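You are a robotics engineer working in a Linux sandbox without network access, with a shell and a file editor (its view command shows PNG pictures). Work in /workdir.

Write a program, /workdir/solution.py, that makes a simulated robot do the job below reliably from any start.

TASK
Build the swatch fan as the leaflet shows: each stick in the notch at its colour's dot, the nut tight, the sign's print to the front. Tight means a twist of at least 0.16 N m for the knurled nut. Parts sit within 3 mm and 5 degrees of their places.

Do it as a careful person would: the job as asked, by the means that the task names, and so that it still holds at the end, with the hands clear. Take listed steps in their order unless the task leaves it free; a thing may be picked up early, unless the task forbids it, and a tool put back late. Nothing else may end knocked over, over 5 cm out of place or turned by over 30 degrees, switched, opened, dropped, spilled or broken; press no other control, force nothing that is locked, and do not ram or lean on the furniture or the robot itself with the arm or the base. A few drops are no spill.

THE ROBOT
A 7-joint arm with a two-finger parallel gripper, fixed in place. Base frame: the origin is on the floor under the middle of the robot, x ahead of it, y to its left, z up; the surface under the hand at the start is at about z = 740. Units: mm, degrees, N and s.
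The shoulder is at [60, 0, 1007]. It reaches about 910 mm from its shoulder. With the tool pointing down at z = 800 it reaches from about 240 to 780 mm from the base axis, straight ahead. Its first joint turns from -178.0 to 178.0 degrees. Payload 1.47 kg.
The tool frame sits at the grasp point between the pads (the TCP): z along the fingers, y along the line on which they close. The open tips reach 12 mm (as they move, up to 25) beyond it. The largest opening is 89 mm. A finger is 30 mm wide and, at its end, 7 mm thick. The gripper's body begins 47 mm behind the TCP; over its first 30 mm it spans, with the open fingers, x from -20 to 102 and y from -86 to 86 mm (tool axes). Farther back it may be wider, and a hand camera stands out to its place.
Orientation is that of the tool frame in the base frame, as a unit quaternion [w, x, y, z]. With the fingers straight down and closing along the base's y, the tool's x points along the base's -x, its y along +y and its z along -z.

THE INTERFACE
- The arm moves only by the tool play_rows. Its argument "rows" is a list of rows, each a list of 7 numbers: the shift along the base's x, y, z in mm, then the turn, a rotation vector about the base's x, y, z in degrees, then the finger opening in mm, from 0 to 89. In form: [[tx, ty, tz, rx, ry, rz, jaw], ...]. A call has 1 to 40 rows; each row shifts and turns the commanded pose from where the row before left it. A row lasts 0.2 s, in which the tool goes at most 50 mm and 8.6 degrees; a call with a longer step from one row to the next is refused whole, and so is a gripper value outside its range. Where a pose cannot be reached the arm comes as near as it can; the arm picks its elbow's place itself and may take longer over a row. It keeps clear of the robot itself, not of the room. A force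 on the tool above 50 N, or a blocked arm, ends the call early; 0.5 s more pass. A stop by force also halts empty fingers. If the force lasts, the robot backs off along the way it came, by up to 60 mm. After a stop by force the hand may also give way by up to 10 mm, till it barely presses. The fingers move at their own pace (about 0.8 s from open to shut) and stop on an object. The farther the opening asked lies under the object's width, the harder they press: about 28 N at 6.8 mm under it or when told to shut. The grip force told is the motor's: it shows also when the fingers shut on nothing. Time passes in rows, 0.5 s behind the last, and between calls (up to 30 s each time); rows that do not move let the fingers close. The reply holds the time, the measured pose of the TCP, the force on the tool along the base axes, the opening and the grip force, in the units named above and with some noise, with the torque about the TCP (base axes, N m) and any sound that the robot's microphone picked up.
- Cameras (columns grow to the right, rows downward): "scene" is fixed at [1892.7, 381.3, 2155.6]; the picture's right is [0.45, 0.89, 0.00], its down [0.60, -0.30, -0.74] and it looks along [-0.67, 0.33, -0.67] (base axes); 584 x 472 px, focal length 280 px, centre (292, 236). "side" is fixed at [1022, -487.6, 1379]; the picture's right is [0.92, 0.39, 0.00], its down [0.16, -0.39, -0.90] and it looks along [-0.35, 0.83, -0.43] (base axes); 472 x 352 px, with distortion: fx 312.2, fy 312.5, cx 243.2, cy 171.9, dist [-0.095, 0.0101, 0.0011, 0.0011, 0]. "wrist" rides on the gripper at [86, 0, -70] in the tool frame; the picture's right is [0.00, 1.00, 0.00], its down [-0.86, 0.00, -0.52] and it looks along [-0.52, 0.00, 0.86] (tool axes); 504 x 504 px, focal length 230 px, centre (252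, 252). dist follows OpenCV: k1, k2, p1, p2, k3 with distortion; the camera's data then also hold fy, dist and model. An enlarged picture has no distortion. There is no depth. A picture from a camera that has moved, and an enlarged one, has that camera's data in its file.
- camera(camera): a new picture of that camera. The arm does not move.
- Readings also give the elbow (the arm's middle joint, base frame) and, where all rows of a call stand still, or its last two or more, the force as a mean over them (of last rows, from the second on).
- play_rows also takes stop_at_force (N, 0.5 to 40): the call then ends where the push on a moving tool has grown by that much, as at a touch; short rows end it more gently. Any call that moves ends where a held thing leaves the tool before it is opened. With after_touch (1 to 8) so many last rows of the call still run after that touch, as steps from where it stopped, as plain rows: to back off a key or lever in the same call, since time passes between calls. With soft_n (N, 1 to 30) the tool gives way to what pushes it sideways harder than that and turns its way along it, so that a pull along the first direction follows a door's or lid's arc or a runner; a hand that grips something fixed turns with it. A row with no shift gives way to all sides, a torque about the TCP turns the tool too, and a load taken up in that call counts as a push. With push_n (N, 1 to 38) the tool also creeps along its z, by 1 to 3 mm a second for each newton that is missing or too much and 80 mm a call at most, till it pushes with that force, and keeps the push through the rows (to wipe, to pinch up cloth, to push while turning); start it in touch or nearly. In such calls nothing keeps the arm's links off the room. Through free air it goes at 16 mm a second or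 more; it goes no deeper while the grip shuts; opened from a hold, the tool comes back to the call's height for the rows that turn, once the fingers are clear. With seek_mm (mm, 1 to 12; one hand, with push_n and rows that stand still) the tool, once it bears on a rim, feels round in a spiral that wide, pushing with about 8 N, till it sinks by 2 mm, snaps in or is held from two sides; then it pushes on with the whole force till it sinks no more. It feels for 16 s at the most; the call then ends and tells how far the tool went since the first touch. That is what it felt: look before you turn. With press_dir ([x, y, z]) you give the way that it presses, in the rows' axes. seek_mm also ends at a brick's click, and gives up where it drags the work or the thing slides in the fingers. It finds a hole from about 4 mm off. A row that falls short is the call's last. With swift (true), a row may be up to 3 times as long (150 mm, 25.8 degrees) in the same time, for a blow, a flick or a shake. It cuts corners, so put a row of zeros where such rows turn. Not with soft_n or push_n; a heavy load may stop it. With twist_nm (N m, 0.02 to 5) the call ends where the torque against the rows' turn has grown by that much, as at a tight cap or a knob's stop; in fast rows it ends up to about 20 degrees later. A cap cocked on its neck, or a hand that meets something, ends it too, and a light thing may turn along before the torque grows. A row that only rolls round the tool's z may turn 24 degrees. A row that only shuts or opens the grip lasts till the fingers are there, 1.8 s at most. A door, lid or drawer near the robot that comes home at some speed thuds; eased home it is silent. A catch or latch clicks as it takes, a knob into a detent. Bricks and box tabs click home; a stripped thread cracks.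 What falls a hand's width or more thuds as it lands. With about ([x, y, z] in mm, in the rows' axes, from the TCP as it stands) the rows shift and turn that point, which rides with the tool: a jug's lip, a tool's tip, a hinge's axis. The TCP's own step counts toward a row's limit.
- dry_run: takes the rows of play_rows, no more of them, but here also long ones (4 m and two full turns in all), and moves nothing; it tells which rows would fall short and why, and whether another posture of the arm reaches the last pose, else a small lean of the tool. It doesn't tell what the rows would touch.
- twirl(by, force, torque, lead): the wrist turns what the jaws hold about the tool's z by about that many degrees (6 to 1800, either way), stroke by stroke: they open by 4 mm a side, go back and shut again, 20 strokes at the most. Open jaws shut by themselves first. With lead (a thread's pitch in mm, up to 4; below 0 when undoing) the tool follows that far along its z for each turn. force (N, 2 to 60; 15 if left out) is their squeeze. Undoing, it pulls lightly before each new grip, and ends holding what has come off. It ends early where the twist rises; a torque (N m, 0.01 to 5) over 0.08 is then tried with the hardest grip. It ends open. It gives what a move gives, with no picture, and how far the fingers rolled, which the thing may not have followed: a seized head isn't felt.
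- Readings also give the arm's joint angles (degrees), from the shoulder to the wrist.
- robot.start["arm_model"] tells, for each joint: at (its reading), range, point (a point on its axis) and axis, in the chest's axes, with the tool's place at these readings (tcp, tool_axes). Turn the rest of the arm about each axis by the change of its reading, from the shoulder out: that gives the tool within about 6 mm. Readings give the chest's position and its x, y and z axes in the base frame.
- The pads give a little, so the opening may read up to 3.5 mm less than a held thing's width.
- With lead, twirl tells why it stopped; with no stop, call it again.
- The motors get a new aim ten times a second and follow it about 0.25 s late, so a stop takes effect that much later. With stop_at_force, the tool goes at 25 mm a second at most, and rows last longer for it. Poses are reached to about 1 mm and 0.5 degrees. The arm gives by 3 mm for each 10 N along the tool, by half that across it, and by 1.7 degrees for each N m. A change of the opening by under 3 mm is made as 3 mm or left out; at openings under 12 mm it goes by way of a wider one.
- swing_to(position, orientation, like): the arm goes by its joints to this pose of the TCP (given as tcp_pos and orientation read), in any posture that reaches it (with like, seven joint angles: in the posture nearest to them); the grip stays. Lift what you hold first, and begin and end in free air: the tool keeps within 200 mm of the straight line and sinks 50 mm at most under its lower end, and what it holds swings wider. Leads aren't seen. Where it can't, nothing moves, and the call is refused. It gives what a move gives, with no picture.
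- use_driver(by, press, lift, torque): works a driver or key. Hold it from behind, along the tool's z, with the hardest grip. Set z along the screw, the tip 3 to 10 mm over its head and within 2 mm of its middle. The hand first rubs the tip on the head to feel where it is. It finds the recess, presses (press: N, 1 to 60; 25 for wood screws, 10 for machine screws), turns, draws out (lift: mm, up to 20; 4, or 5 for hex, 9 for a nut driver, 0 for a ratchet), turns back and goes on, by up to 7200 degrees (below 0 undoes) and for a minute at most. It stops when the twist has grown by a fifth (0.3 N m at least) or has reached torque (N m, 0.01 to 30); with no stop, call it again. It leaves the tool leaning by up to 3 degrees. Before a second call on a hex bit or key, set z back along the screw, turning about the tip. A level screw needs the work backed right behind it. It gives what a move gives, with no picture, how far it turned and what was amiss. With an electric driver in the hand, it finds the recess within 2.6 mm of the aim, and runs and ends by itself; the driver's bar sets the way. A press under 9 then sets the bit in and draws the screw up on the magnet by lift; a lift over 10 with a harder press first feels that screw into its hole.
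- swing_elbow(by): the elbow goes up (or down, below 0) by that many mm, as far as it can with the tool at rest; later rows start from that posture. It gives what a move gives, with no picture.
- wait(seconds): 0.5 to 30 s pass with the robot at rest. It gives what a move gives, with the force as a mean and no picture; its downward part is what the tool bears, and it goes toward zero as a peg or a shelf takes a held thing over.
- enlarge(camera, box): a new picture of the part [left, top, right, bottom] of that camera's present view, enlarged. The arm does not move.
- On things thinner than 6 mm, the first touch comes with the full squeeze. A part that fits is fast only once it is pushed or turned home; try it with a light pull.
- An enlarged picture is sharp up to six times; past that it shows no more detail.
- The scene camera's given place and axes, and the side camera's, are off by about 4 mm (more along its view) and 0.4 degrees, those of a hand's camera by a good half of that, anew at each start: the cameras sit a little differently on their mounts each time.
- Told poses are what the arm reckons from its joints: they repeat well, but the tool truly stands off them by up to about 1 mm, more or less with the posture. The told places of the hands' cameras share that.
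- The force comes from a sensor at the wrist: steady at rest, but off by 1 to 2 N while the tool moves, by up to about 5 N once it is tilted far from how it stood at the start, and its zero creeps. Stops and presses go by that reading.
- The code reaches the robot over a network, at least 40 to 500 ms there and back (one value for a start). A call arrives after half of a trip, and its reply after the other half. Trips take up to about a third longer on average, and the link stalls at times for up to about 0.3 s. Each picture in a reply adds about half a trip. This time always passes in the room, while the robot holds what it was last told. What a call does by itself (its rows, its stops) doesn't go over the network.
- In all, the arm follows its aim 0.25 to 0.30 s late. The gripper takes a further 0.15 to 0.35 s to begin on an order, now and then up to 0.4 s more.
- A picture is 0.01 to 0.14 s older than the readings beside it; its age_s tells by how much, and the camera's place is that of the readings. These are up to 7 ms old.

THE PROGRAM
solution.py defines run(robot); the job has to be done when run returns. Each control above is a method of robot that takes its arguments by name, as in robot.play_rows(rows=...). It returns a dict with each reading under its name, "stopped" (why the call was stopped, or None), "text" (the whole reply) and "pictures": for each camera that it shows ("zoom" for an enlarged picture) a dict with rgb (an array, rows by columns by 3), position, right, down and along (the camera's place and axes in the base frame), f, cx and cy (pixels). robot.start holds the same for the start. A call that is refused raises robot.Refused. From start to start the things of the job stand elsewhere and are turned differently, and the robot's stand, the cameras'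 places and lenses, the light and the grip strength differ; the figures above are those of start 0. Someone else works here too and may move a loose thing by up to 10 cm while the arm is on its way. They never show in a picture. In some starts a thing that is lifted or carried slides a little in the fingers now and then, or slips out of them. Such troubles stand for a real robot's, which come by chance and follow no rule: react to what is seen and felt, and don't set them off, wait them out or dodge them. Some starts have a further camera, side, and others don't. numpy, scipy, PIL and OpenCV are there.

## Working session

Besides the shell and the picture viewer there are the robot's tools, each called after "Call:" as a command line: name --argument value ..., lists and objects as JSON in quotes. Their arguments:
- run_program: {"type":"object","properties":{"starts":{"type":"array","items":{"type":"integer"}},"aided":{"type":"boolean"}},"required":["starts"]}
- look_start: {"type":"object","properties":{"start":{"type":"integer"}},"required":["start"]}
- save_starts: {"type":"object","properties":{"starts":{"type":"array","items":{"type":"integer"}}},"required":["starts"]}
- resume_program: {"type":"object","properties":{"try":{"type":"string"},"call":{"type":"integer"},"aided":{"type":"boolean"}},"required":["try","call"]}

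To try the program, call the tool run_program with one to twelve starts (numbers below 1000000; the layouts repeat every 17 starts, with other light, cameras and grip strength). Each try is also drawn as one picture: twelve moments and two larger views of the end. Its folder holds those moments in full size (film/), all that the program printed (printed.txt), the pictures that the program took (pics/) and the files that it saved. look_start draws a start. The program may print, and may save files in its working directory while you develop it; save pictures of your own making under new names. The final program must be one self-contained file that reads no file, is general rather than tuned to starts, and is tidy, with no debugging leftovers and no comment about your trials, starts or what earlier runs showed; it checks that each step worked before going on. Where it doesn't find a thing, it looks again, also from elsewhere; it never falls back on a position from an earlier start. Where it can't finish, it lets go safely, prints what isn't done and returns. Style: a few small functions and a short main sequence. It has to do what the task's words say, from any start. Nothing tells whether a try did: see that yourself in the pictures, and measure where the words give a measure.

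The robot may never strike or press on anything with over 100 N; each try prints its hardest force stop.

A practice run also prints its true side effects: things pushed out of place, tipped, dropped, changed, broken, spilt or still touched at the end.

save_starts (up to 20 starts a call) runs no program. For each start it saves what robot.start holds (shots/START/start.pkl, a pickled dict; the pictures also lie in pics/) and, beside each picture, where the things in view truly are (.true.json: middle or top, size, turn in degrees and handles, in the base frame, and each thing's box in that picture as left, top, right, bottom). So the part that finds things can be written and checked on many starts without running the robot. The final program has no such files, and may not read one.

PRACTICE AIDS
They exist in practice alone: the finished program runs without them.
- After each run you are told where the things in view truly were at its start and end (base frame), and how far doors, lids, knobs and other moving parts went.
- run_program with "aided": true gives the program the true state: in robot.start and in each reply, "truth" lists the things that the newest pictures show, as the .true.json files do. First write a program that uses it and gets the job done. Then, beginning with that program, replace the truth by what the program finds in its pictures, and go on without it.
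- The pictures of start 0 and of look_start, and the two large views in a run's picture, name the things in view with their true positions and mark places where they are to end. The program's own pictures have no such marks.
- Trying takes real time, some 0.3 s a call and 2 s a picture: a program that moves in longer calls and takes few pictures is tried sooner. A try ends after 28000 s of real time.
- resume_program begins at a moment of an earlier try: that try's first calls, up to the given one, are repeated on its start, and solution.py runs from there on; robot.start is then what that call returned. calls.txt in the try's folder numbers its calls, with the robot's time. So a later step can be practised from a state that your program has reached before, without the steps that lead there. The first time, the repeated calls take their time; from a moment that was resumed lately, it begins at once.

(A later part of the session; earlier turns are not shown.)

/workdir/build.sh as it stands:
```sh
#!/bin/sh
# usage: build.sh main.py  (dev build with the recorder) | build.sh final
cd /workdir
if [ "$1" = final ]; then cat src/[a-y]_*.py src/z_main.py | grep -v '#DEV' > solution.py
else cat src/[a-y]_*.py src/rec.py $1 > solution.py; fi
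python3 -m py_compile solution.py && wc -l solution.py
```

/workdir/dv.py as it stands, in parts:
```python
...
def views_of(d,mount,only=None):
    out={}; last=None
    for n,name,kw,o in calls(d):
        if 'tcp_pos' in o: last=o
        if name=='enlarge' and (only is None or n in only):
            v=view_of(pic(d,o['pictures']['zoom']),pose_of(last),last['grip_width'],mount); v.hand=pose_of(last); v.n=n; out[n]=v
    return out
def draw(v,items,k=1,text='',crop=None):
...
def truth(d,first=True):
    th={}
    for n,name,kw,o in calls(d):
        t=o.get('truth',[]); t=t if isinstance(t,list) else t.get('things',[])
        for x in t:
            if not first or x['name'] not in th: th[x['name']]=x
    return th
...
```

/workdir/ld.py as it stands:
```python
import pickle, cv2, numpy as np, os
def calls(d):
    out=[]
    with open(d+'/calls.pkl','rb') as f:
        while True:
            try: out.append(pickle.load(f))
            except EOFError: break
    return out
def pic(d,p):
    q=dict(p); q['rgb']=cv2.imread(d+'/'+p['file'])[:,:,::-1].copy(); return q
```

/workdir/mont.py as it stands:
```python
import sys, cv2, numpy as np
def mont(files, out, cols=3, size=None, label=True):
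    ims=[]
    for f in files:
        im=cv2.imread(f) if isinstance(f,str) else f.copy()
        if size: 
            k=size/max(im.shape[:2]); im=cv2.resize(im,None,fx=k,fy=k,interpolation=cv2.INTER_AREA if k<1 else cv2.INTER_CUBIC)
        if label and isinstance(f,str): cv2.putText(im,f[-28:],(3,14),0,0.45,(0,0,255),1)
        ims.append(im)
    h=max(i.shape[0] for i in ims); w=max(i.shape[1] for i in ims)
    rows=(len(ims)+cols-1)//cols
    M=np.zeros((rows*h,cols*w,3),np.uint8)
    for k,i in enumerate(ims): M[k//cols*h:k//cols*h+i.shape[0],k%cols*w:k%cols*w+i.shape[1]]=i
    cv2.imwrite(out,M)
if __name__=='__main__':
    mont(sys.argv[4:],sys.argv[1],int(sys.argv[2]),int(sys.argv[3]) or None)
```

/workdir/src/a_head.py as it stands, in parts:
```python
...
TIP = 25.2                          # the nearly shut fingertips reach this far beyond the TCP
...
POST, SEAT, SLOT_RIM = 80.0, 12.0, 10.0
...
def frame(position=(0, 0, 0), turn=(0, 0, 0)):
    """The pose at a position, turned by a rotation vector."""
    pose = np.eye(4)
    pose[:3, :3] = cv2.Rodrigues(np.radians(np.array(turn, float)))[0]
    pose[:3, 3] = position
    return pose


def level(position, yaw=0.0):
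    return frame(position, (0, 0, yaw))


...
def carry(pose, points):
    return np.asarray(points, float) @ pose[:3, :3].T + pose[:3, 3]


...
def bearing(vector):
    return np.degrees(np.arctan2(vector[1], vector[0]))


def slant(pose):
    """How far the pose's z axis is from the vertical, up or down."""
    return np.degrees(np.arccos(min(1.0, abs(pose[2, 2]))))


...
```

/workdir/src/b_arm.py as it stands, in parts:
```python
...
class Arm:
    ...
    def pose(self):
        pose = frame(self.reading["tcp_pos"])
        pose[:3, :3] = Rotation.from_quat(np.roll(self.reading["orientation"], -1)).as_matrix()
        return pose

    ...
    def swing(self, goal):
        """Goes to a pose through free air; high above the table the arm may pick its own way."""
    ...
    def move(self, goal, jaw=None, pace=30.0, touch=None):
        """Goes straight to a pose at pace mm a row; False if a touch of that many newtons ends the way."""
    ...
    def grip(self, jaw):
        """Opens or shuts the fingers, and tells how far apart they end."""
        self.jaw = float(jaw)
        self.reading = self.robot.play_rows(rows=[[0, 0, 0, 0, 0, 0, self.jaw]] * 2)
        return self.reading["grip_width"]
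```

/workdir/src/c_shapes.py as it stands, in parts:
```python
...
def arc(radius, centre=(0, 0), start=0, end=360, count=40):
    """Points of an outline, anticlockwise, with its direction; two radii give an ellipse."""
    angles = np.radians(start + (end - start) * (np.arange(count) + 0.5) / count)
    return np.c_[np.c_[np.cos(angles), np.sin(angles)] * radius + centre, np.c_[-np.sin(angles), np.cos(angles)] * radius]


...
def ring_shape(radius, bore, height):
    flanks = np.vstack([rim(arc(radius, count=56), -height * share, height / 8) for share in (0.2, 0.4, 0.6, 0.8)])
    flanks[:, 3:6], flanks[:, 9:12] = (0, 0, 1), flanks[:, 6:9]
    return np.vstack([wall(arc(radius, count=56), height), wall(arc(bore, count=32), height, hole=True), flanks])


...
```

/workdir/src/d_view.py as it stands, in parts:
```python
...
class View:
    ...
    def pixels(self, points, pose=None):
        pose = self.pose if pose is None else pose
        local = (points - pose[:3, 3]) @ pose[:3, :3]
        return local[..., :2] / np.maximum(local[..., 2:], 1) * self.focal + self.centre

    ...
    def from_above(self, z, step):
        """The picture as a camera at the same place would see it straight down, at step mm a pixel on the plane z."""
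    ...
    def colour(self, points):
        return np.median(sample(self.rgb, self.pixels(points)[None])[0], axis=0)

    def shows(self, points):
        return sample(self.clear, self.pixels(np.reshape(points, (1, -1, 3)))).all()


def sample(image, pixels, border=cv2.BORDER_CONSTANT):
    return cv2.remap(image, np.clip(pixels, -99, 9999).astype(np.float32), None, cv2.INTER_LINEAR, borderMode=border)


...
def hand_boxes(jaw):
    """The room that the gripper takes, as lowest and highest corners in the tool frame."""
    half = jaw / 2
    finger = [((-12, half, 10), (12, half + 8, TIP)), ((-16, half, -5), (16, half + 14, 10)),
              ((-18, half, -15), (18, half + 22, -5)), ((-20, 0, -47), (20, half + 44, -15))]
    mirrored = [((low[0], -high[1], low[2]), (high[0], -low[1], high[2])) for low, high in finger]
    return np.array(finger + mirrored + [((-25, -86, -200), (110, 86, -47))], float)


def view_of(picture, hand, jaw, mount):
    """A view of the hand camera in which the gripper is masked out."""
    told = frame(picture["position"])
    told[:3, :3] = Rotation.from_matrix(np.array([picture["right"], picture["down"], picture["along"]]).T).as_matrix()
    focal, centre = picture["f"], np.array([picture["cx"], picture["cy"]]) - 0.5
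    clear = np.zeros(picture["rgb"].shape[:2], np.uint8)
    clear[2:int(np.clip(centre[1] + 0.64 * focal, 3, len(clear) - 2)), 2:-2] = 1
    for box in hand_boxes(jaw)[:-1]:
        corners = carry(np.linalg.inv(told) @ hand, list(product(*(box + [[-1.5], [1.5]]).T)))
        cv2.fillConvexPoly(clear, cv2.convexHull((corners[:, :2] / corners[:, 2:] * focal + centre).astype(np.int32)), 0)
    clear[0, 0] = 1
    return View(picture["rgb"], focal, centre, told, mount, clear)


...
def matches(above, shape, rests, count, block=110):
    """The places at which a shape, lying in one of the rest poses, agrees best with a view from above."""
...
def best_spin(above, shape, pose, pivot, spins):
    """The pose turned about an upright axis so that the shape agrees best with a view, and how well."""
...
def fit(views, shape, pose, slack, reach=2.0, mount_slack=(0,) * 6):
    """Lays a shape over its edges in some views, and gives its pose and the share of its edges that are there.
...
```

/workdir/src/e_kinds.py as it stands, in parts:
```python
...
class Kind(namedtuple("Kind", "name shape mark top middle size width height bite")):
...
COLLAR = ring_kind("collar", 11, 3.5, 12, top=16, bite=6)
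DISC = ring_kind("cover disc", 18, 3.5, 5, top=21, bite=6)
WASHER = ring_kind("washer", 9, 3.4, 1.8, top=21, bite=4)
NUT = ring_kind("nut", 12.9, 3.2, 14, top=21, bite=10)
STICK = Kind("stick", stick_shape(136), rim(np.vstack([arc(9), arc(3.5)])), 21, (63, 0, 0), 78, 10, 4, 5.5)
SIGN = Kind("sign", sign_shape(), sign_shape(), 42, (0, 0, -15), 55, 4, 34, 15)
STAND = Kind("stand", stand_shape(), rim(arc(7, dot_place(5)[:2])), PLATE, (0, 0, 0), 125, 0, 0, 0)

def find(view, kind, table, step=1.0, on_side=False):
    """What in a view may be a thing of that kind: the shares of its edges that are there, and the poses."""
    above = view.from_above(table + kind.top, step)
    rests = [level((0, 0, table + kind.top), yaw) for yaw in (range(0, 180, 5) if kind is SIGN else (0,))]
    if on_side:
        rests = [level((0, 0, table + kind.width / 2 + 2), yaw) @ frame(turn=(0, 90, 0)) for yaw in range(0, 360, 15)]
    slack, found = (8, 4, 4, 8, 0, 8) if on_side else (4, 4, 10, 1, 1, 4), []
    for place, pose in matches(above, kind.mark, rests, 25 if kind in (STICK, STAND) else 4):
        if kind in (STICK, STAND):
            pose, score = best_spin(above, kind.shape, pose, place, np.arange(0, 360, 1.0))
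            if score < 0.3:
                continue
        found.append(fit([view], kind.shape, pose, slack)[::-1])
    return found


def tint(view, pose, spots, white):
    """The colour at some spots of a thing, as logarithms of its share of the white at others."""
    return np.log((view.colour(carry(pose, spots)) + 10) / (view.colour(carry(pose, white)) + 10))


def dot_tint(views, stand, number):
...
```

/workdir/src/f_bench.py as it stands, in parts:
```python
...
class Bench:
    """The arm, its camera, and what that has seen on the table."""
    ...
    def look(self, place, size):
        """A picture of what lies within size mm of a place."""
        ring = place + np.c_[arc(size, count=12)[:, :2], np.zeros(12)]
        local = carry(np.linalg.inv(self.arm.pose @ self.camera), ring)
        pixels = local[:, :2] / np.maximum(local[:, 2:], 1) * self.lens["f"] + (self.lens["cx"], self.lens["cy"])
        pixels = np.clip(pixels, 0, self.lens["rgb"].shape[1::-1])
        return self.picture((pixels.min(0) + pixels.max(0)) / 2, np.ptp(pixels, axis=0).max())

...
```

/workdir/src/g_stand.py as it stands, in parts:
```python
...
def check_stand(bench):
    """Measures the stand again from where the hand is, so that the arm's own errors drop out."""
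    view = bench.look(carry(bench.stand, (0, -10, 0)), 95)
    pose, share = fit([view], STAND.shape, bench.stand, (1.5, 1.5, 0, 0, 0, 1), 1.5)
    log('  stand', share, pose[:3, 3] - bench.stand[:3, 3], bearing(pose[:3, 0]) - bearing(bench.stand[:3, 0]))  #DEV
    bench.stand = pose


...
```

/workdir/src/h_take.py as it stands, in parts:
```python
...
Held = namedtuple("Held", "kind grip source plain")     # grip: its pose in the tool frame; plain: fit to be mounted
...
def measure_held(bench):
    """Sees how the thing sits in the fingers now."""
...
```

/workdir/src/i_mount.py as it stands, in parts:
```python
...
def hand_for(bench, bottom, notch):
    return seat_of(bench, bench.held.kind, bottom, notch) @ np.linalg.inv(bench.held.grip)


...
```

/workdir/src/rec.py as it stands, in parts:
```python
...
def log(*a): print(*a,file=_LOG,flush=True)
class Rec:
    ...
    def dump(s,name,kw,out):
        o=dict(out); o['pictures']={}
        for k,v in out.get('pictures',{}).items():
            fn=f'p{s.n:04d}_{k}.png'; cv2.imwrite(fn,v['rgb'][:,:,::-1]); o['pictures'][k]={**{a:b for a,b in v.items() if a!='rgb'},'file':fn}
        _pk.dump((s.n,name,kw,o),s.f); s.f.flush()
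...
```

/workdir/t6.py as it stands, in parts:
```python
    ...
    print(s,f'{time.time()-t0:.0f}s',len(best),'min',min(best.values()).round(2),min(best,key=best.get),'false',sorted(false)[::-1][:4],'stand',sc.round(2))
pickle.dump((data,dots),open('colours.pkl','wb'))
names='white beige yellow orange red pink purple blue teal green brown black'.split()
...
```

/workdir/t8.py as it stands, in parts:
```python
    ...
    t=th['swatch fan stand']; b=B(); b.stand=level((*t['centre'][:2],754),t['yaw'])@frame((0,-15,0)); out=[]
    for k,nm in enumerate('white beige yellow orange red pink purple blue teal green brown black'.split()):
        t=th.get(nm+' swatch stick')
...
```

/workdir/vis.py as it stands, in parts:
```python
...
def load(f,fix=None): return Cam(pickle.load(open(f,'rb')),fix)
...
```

View /workdir/runs/011_start16/film.png

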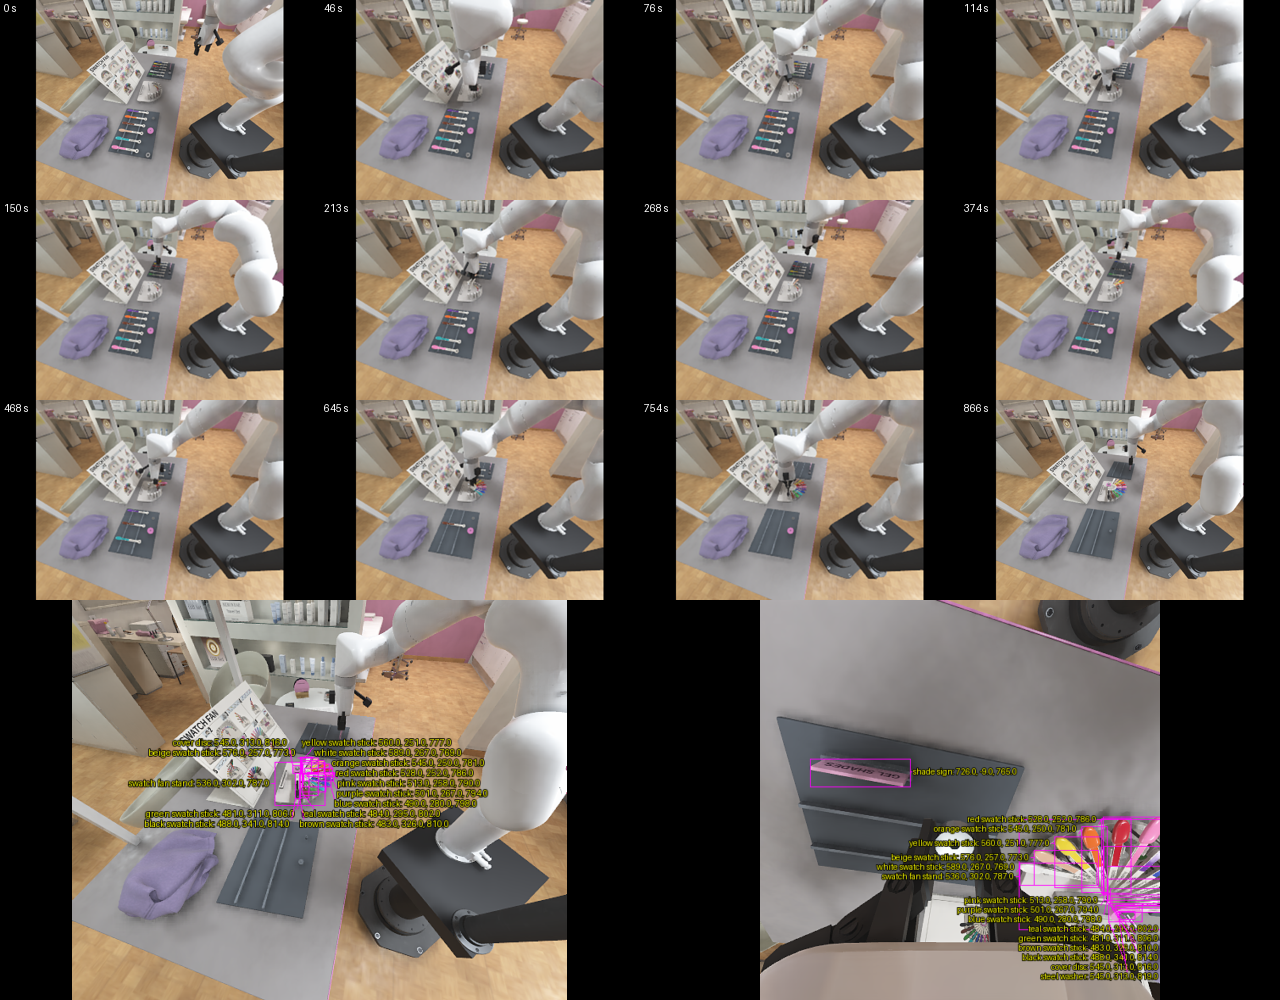

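```bash
cd /workdir && cat >> src/rec.py <<'E'
def checkpoint(bench,name):
    _pk.dump({k:getattr(bench,k) for k in ('mount','table','stand','tints','free_places','mounted','sweeps')}|{'held':bench.held and (bench.held.kind.name,)+tuple(bench.held[1:]),'jaw':bench.arm.jaw,'ov':[v.n for v in bench.overviews]},open(f'ck{bench.robot.n}.pkl','wb')); log('==',name,'@',bench.robot.n)
_pic=Bench.picture
def _picture(s,*a):
    v=_pic(s,*a); v.n=s.robot.n; return v
Bench.picture=_picture
def restore(robot,d,n,state=None):
    d='/workdir/runs/'+d; cs=[]
    with open(d+'/calls.pkl','rb') as f:
        while True:
            try: cs.append(_pk.load(f))
            except EOFError: break
    def pic(p): return dict(p,rgb=cv2.imread(d+'/'+p['file'])[:,:,::-1].copy())
    now=robot.wait(seconds=0.5); st=dict(cs[0][3]); st['pictures']={k:pic(v) for k,v in st['pictures'].items()}
    robot.start=st; b=Bench(robot)
    state=state or _pk.load(open(f'{d}/ck{n}.pkl','rb'))
    for k in ('mount','table','stand','tints','free_places','mounted','sweeps'): setattr(b,k,state.get(k,getattr(b,k)))
    for m,name,kw,o in cs:
        if 'tcp_pos' in o: b.arm.reading=o
        if m in state.get('ov',()): b.overviews.append(view_of(pic(o['pictures']['zoom']),b.arm.pose,max(b.arm.reading['grip_width'],0),b.mount)); b.overviews[-1].n=m
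    b.arm.reading=now; b.arm.jaw=state['jaw']
    if state['held']: b.held=Held({k.name:k for k in (COLLAR,STICK,DISC,WASHER,NUT,SIGN)}[state['held'][0]],*state['held'][1:])
    return b
np.set_printoptions(precision=2,suppress=True,linewidth=170,legacy='1.25')
E
tail -3 runs/011_start16/calls.txt | cut -c1-200; tail -8 runs/011_start16/log.txt | cut -c1-220; grep -A3 -m1 "'stop_at_force': 3" runs/011_start7/log.txt | cut -c1-260
cat > mains/nut.py <<'E'
def run(robot):
    robot=Rec(robot)
    g=frame((0,0,TIP-10),(0,180,0))
    b=restore(robot,'011_start16',0,dict(mount=np.array([4.6,-1.69,-0.8,-0.03,-0.17,-0.11]),table=739.7,stand=level((544.78,312.97,753.7),143.47),mounted=12,jaw=17.8,held=('nut',g,np.eye(4),True)))
    arm=b.arm
    arm.swing(hand_for(b,POST+16,None)); measure_held(b); check_stand(b); log(b.held.grip[:3,3])
    arm.move(hand_for(b,POST+8,None),pace=4); arm.move(hand_for(b,POST+3,None),pace=2.5)
    arm.move(hand_for(b,POST-10,None),pace=0.6,touch=2.5)
    log('reached',arm.pose[2,3]-hand_for(b,POST,None)[2,3])
    b.look(carry(b.stand,(0,0,POST)),35)
    for k in range(3):
        arm.reading=robot.twirl(by=1800,force=15,torque=0.25,lead=1.0); log(arm.reading['text'])
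        b.look(carry(b.stand,(0,0,POST)),35)
E
./build.sh mains/nut.py
cat > t5.py <<'E'
from dv import *
d='runs/011_start7'; vs=views_of(d,np.array([ 2.,-3.52,-0.58,-0.15,0.02,0.02])); c=np.array([348,207,751.]); ims=[]
for n,v in vs.items():
    if v.shows(c):
        r=[(s,p) for s,p in find(v,COLLAR,740,on_side=True) if np.linalg.norm(p[:3,3]-c)<25]
        ims.append(draw(v,[(COLLAR.shape,p) for s,p in r],4,f'{n} {[round(float(s),2) for s,p in r]}',(c,35)))
mont(ims[:12],'v/a.png',6,None,False)
E
python3 t5.py
```

```text
425 862.1 s play_rows
426 863.8 s play_rows
427 865.5 s play_rows
#421 enlarge {'box': [210, 178, 294, 262]}
sight nut None 0.8952860143243963 [647.89  52.89 753.99] [(0.84, array([647.42,  52.19, 762.28]), -1.2)]
#422 851.5s/757 swing_to {} [647.8, 52.4, 874.8] [5, 28, 0, 94, 0, 57, 125] F [0.4, -0.3, -0.5] w 38.1 0.1 
#423 855.5s/759 play_rows {'rows': (15, [-0.4, -0.2, -73.3, -0.1, -0.1, -0.1], 37.8), 'stop_at_force': 5} [647.6, 52.1, 801.3] [6, 34, -1, 97, 1, 48, 125] F [0.3, 0.4, -0.1] w 38.1 0.0 
#424 859.5s/761 play_rows {'rows': (15, [-0.2, 0.1, -23.8, -0.1, -0.1, -0.1], 37.8), 'stop_at_force': 3} [647.5, 52.4, 777.1] [6, 36, -1, 98, 0, 44, 126] F [0.3, 0.3, 0.0] w 38.1 0.0 
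#425 862.1s/764 play_rows {'rows': (2, [0.0, 0.0, 0.0, 0.0, 0.0, 0.0], 17.8)} [647.8, 52.4, 777.4] [6, 36, -1, 98, 0, 44, 126] F [0.3, 0.3, 0.0] w 25.5 27.3 
#426 863.8s/766 play_rows {'rows': (4, [0.0, 0.0, 16.0, 0.0, 0.0, 0.0], 17.8)} [647.3, 52.1, 793.7] [6, 34, -1, 98, 0, 46, 126] F [0.0, 0.1, -0.4] w 25.5 26.6 
#427 865.5s/767 play_rows {'rows': (3, [-0.3, 0.6, 85.2, 0.0, 0.0, 0.0], 17.8)} [647.4, 52.9, 878.6] [7, 27, -2, 94, 0, 57, 126] F [0.4, 0.1, -0.7] w 25.5 27.8 
#38 65.6s/62 play_rows {'rows': (5, [5.7, 0.6, -22.3, -0.0, -0.0, 0.0], 0.0), 'stop_at_force': 3} [473.7, -38.4, 867.2] [1, -1, -6, 136, 0, 45, -134] F [0.0, -0.2, 0.2] w 0.0 21.6 
#39 70.5s/65 play_rows {'rows': (30, [0.4, -0.3, -18.0, -0.0, -0.1, 0.1], 0.0), 'stop_at_force': 2.5} [474.1, -38.6, 856.8] [1, 0, -6, 137, 0, 43, -134] F [-0.4, -0.4, 0.9] w 0.0 21.5 stopped in row 21: the force on the tool changed by as much as was asked; th
#40 71.6s/66 play_rows {'rows': (1, [0.0, 0.0, 18.4, 0.0, 0.0, 0.0], 0.0)} [473.8, -38.2, 875.1] [1, -2, -6, 136, 0, 46, -134] F [0.0, -0.6, 0.0] w 0.0 21.6 
calib 0.7384606360184586 [470.62 -41.53 752.  ] -12.690207012841302 [ 2.   -3.52 -0.58 -0.15  0.02  0.02] [[-0.21, 0.03, 0.24], [0.08, -0.18, 0.5], [-0.02, -0.01, -0.16], [-0.11, -0.22, -0.38]]
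987 solution.py
```

Call:
resume_program --try "011_start16" --call 427 --aided true

```text
start 16: the program ran to its end; ended at 1032 s after 14 calls; force stops 0; side effects: none; picture: runs/012_start16/film.png
truly, at the start (base frame, mm): swatch fan stand middle [536.0, 302.0, 787.0], turned 144.0 degrees; spacer collar middle [143.0, 516.0, 754.0], turned -62.0 degrees; white swatch stick middle [722.0, 145.0, 760.0], turned -43.0 degrees; beige swatch stick middle [297.0, 551.0, 760.0], turned -39.0 degrees; yellow swatch stick middle [821.0, 53.0, 760.0], turned -43.0 degrees; orange swatch stick middle [368.0, 495.0, 760.0], turned -39.0 degrees; red swatch stick middle [788.0, 83.0, 760.0], turned -43.0 degrees; pink swatch stick middle [227.0, 607.0, 760.0], turned -39.0 degrees; purple swatch stick middle [403.0, 467.0, 760.0], turned -39.0 degrees; blue swatch stick middle [853.0, 22.0, 760.0], turned -43.0 degrees; teal swatch stick middle [262.0, 579.0, 760.0], turned -39.0 degrees; green swatch stick middle [689.0, 175.0, 760.0], turned -43.0 degrees; brown swatch stick middle [332.0, 523.0, 760.0], turned -39.0 degrees; black swatch stick middle [755.0, 114.0, 760.0], turned -43.0 degrees; cover disc middle [246.0, 451.0, 759.0], turned -39.0 degrees; steel washer middle [309.0, 401.0, 761.0], turned -39.0 degrees
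truly, at the end (base frame, mm): swatch fan stand middle [537.0, 302.0, 787.0], turned 144.0 degrees; spacer collar middle [546.0, 314.0, 760.0], turned 120.0 degrees; white swatch stick middle [589.0, 267.0, 769.0], turned -136.0 degrees; beige swatch stick middle [576.0, 257.0, 773.0], turned -151.0 degrees; yellow swatch stick middle [561.0, 251.0, 777.0], turned -165.0 degrees; orange swatch stick middle [545.0, 250.0, 781.0], turned -180.0 degrees; red swatch stick middle [528.0, 252.0, 785.0], turned 166.0 degrees; pink swatch stick middle [513.0, 258.0, 790.0], turned 151.0 degrees; purple swatch stick middle [501.0, 267.0, 794.0], turned 136.0 degrees; blue swatch stick middle [490.0, 280.0, 798.0], turned 122.0 degrees; teal swatch stick middle [484.0, 295.0, 802.0], turned 107.0 degrees; green swatch stick middle [481.0, 311.0, 806.0], turned 92.0 degrees; brown swatch stick middle [483.0, 326.0, 810.0], turned 78.0 degrees; black swatch stick middle [489.0, 341.0, 814.0], turned 64.0 degrees; cover disc middle [545.0, 313.0, 816.0], turned -28.0 degrees; steel washer middle [545.0, 313.0, 819.0], turned -26.0 degrees
```

View /workdir/v/a.png

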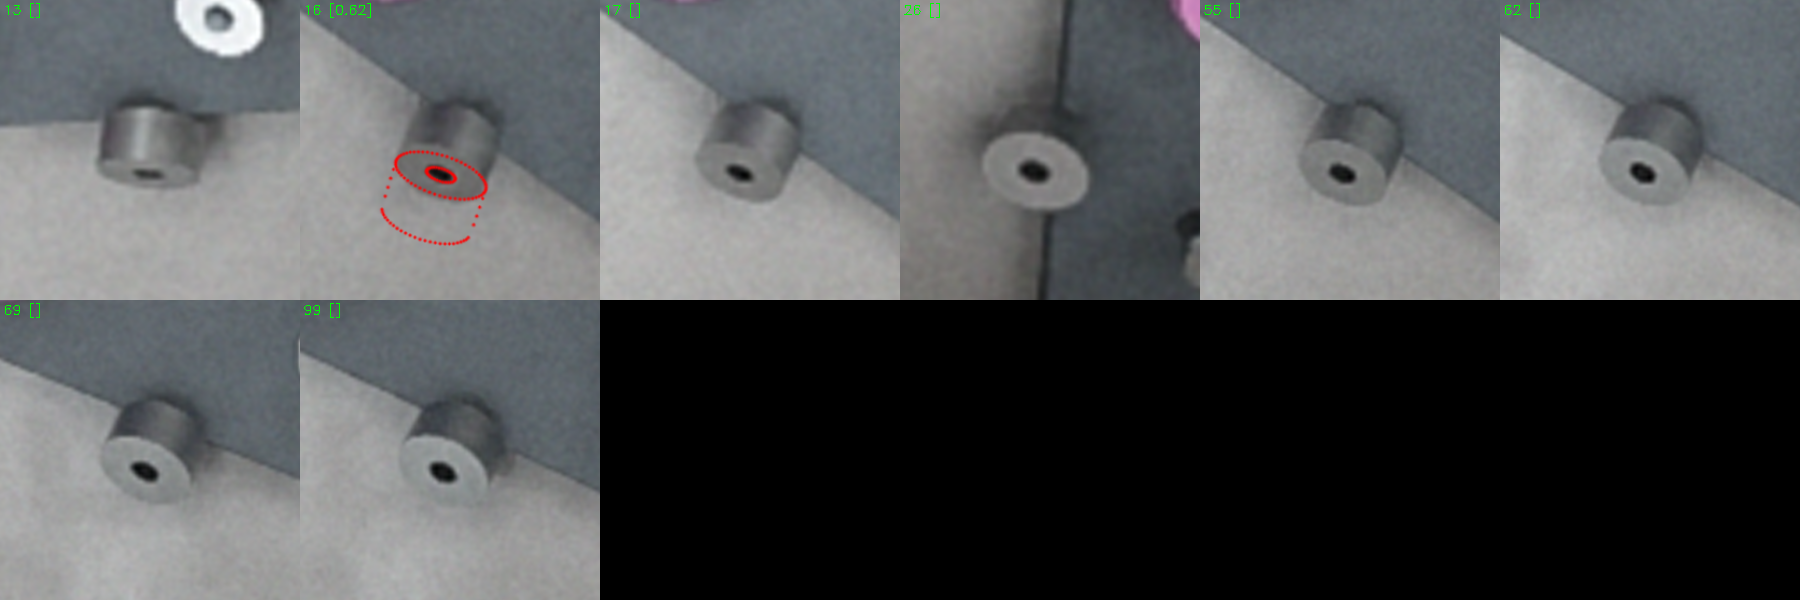

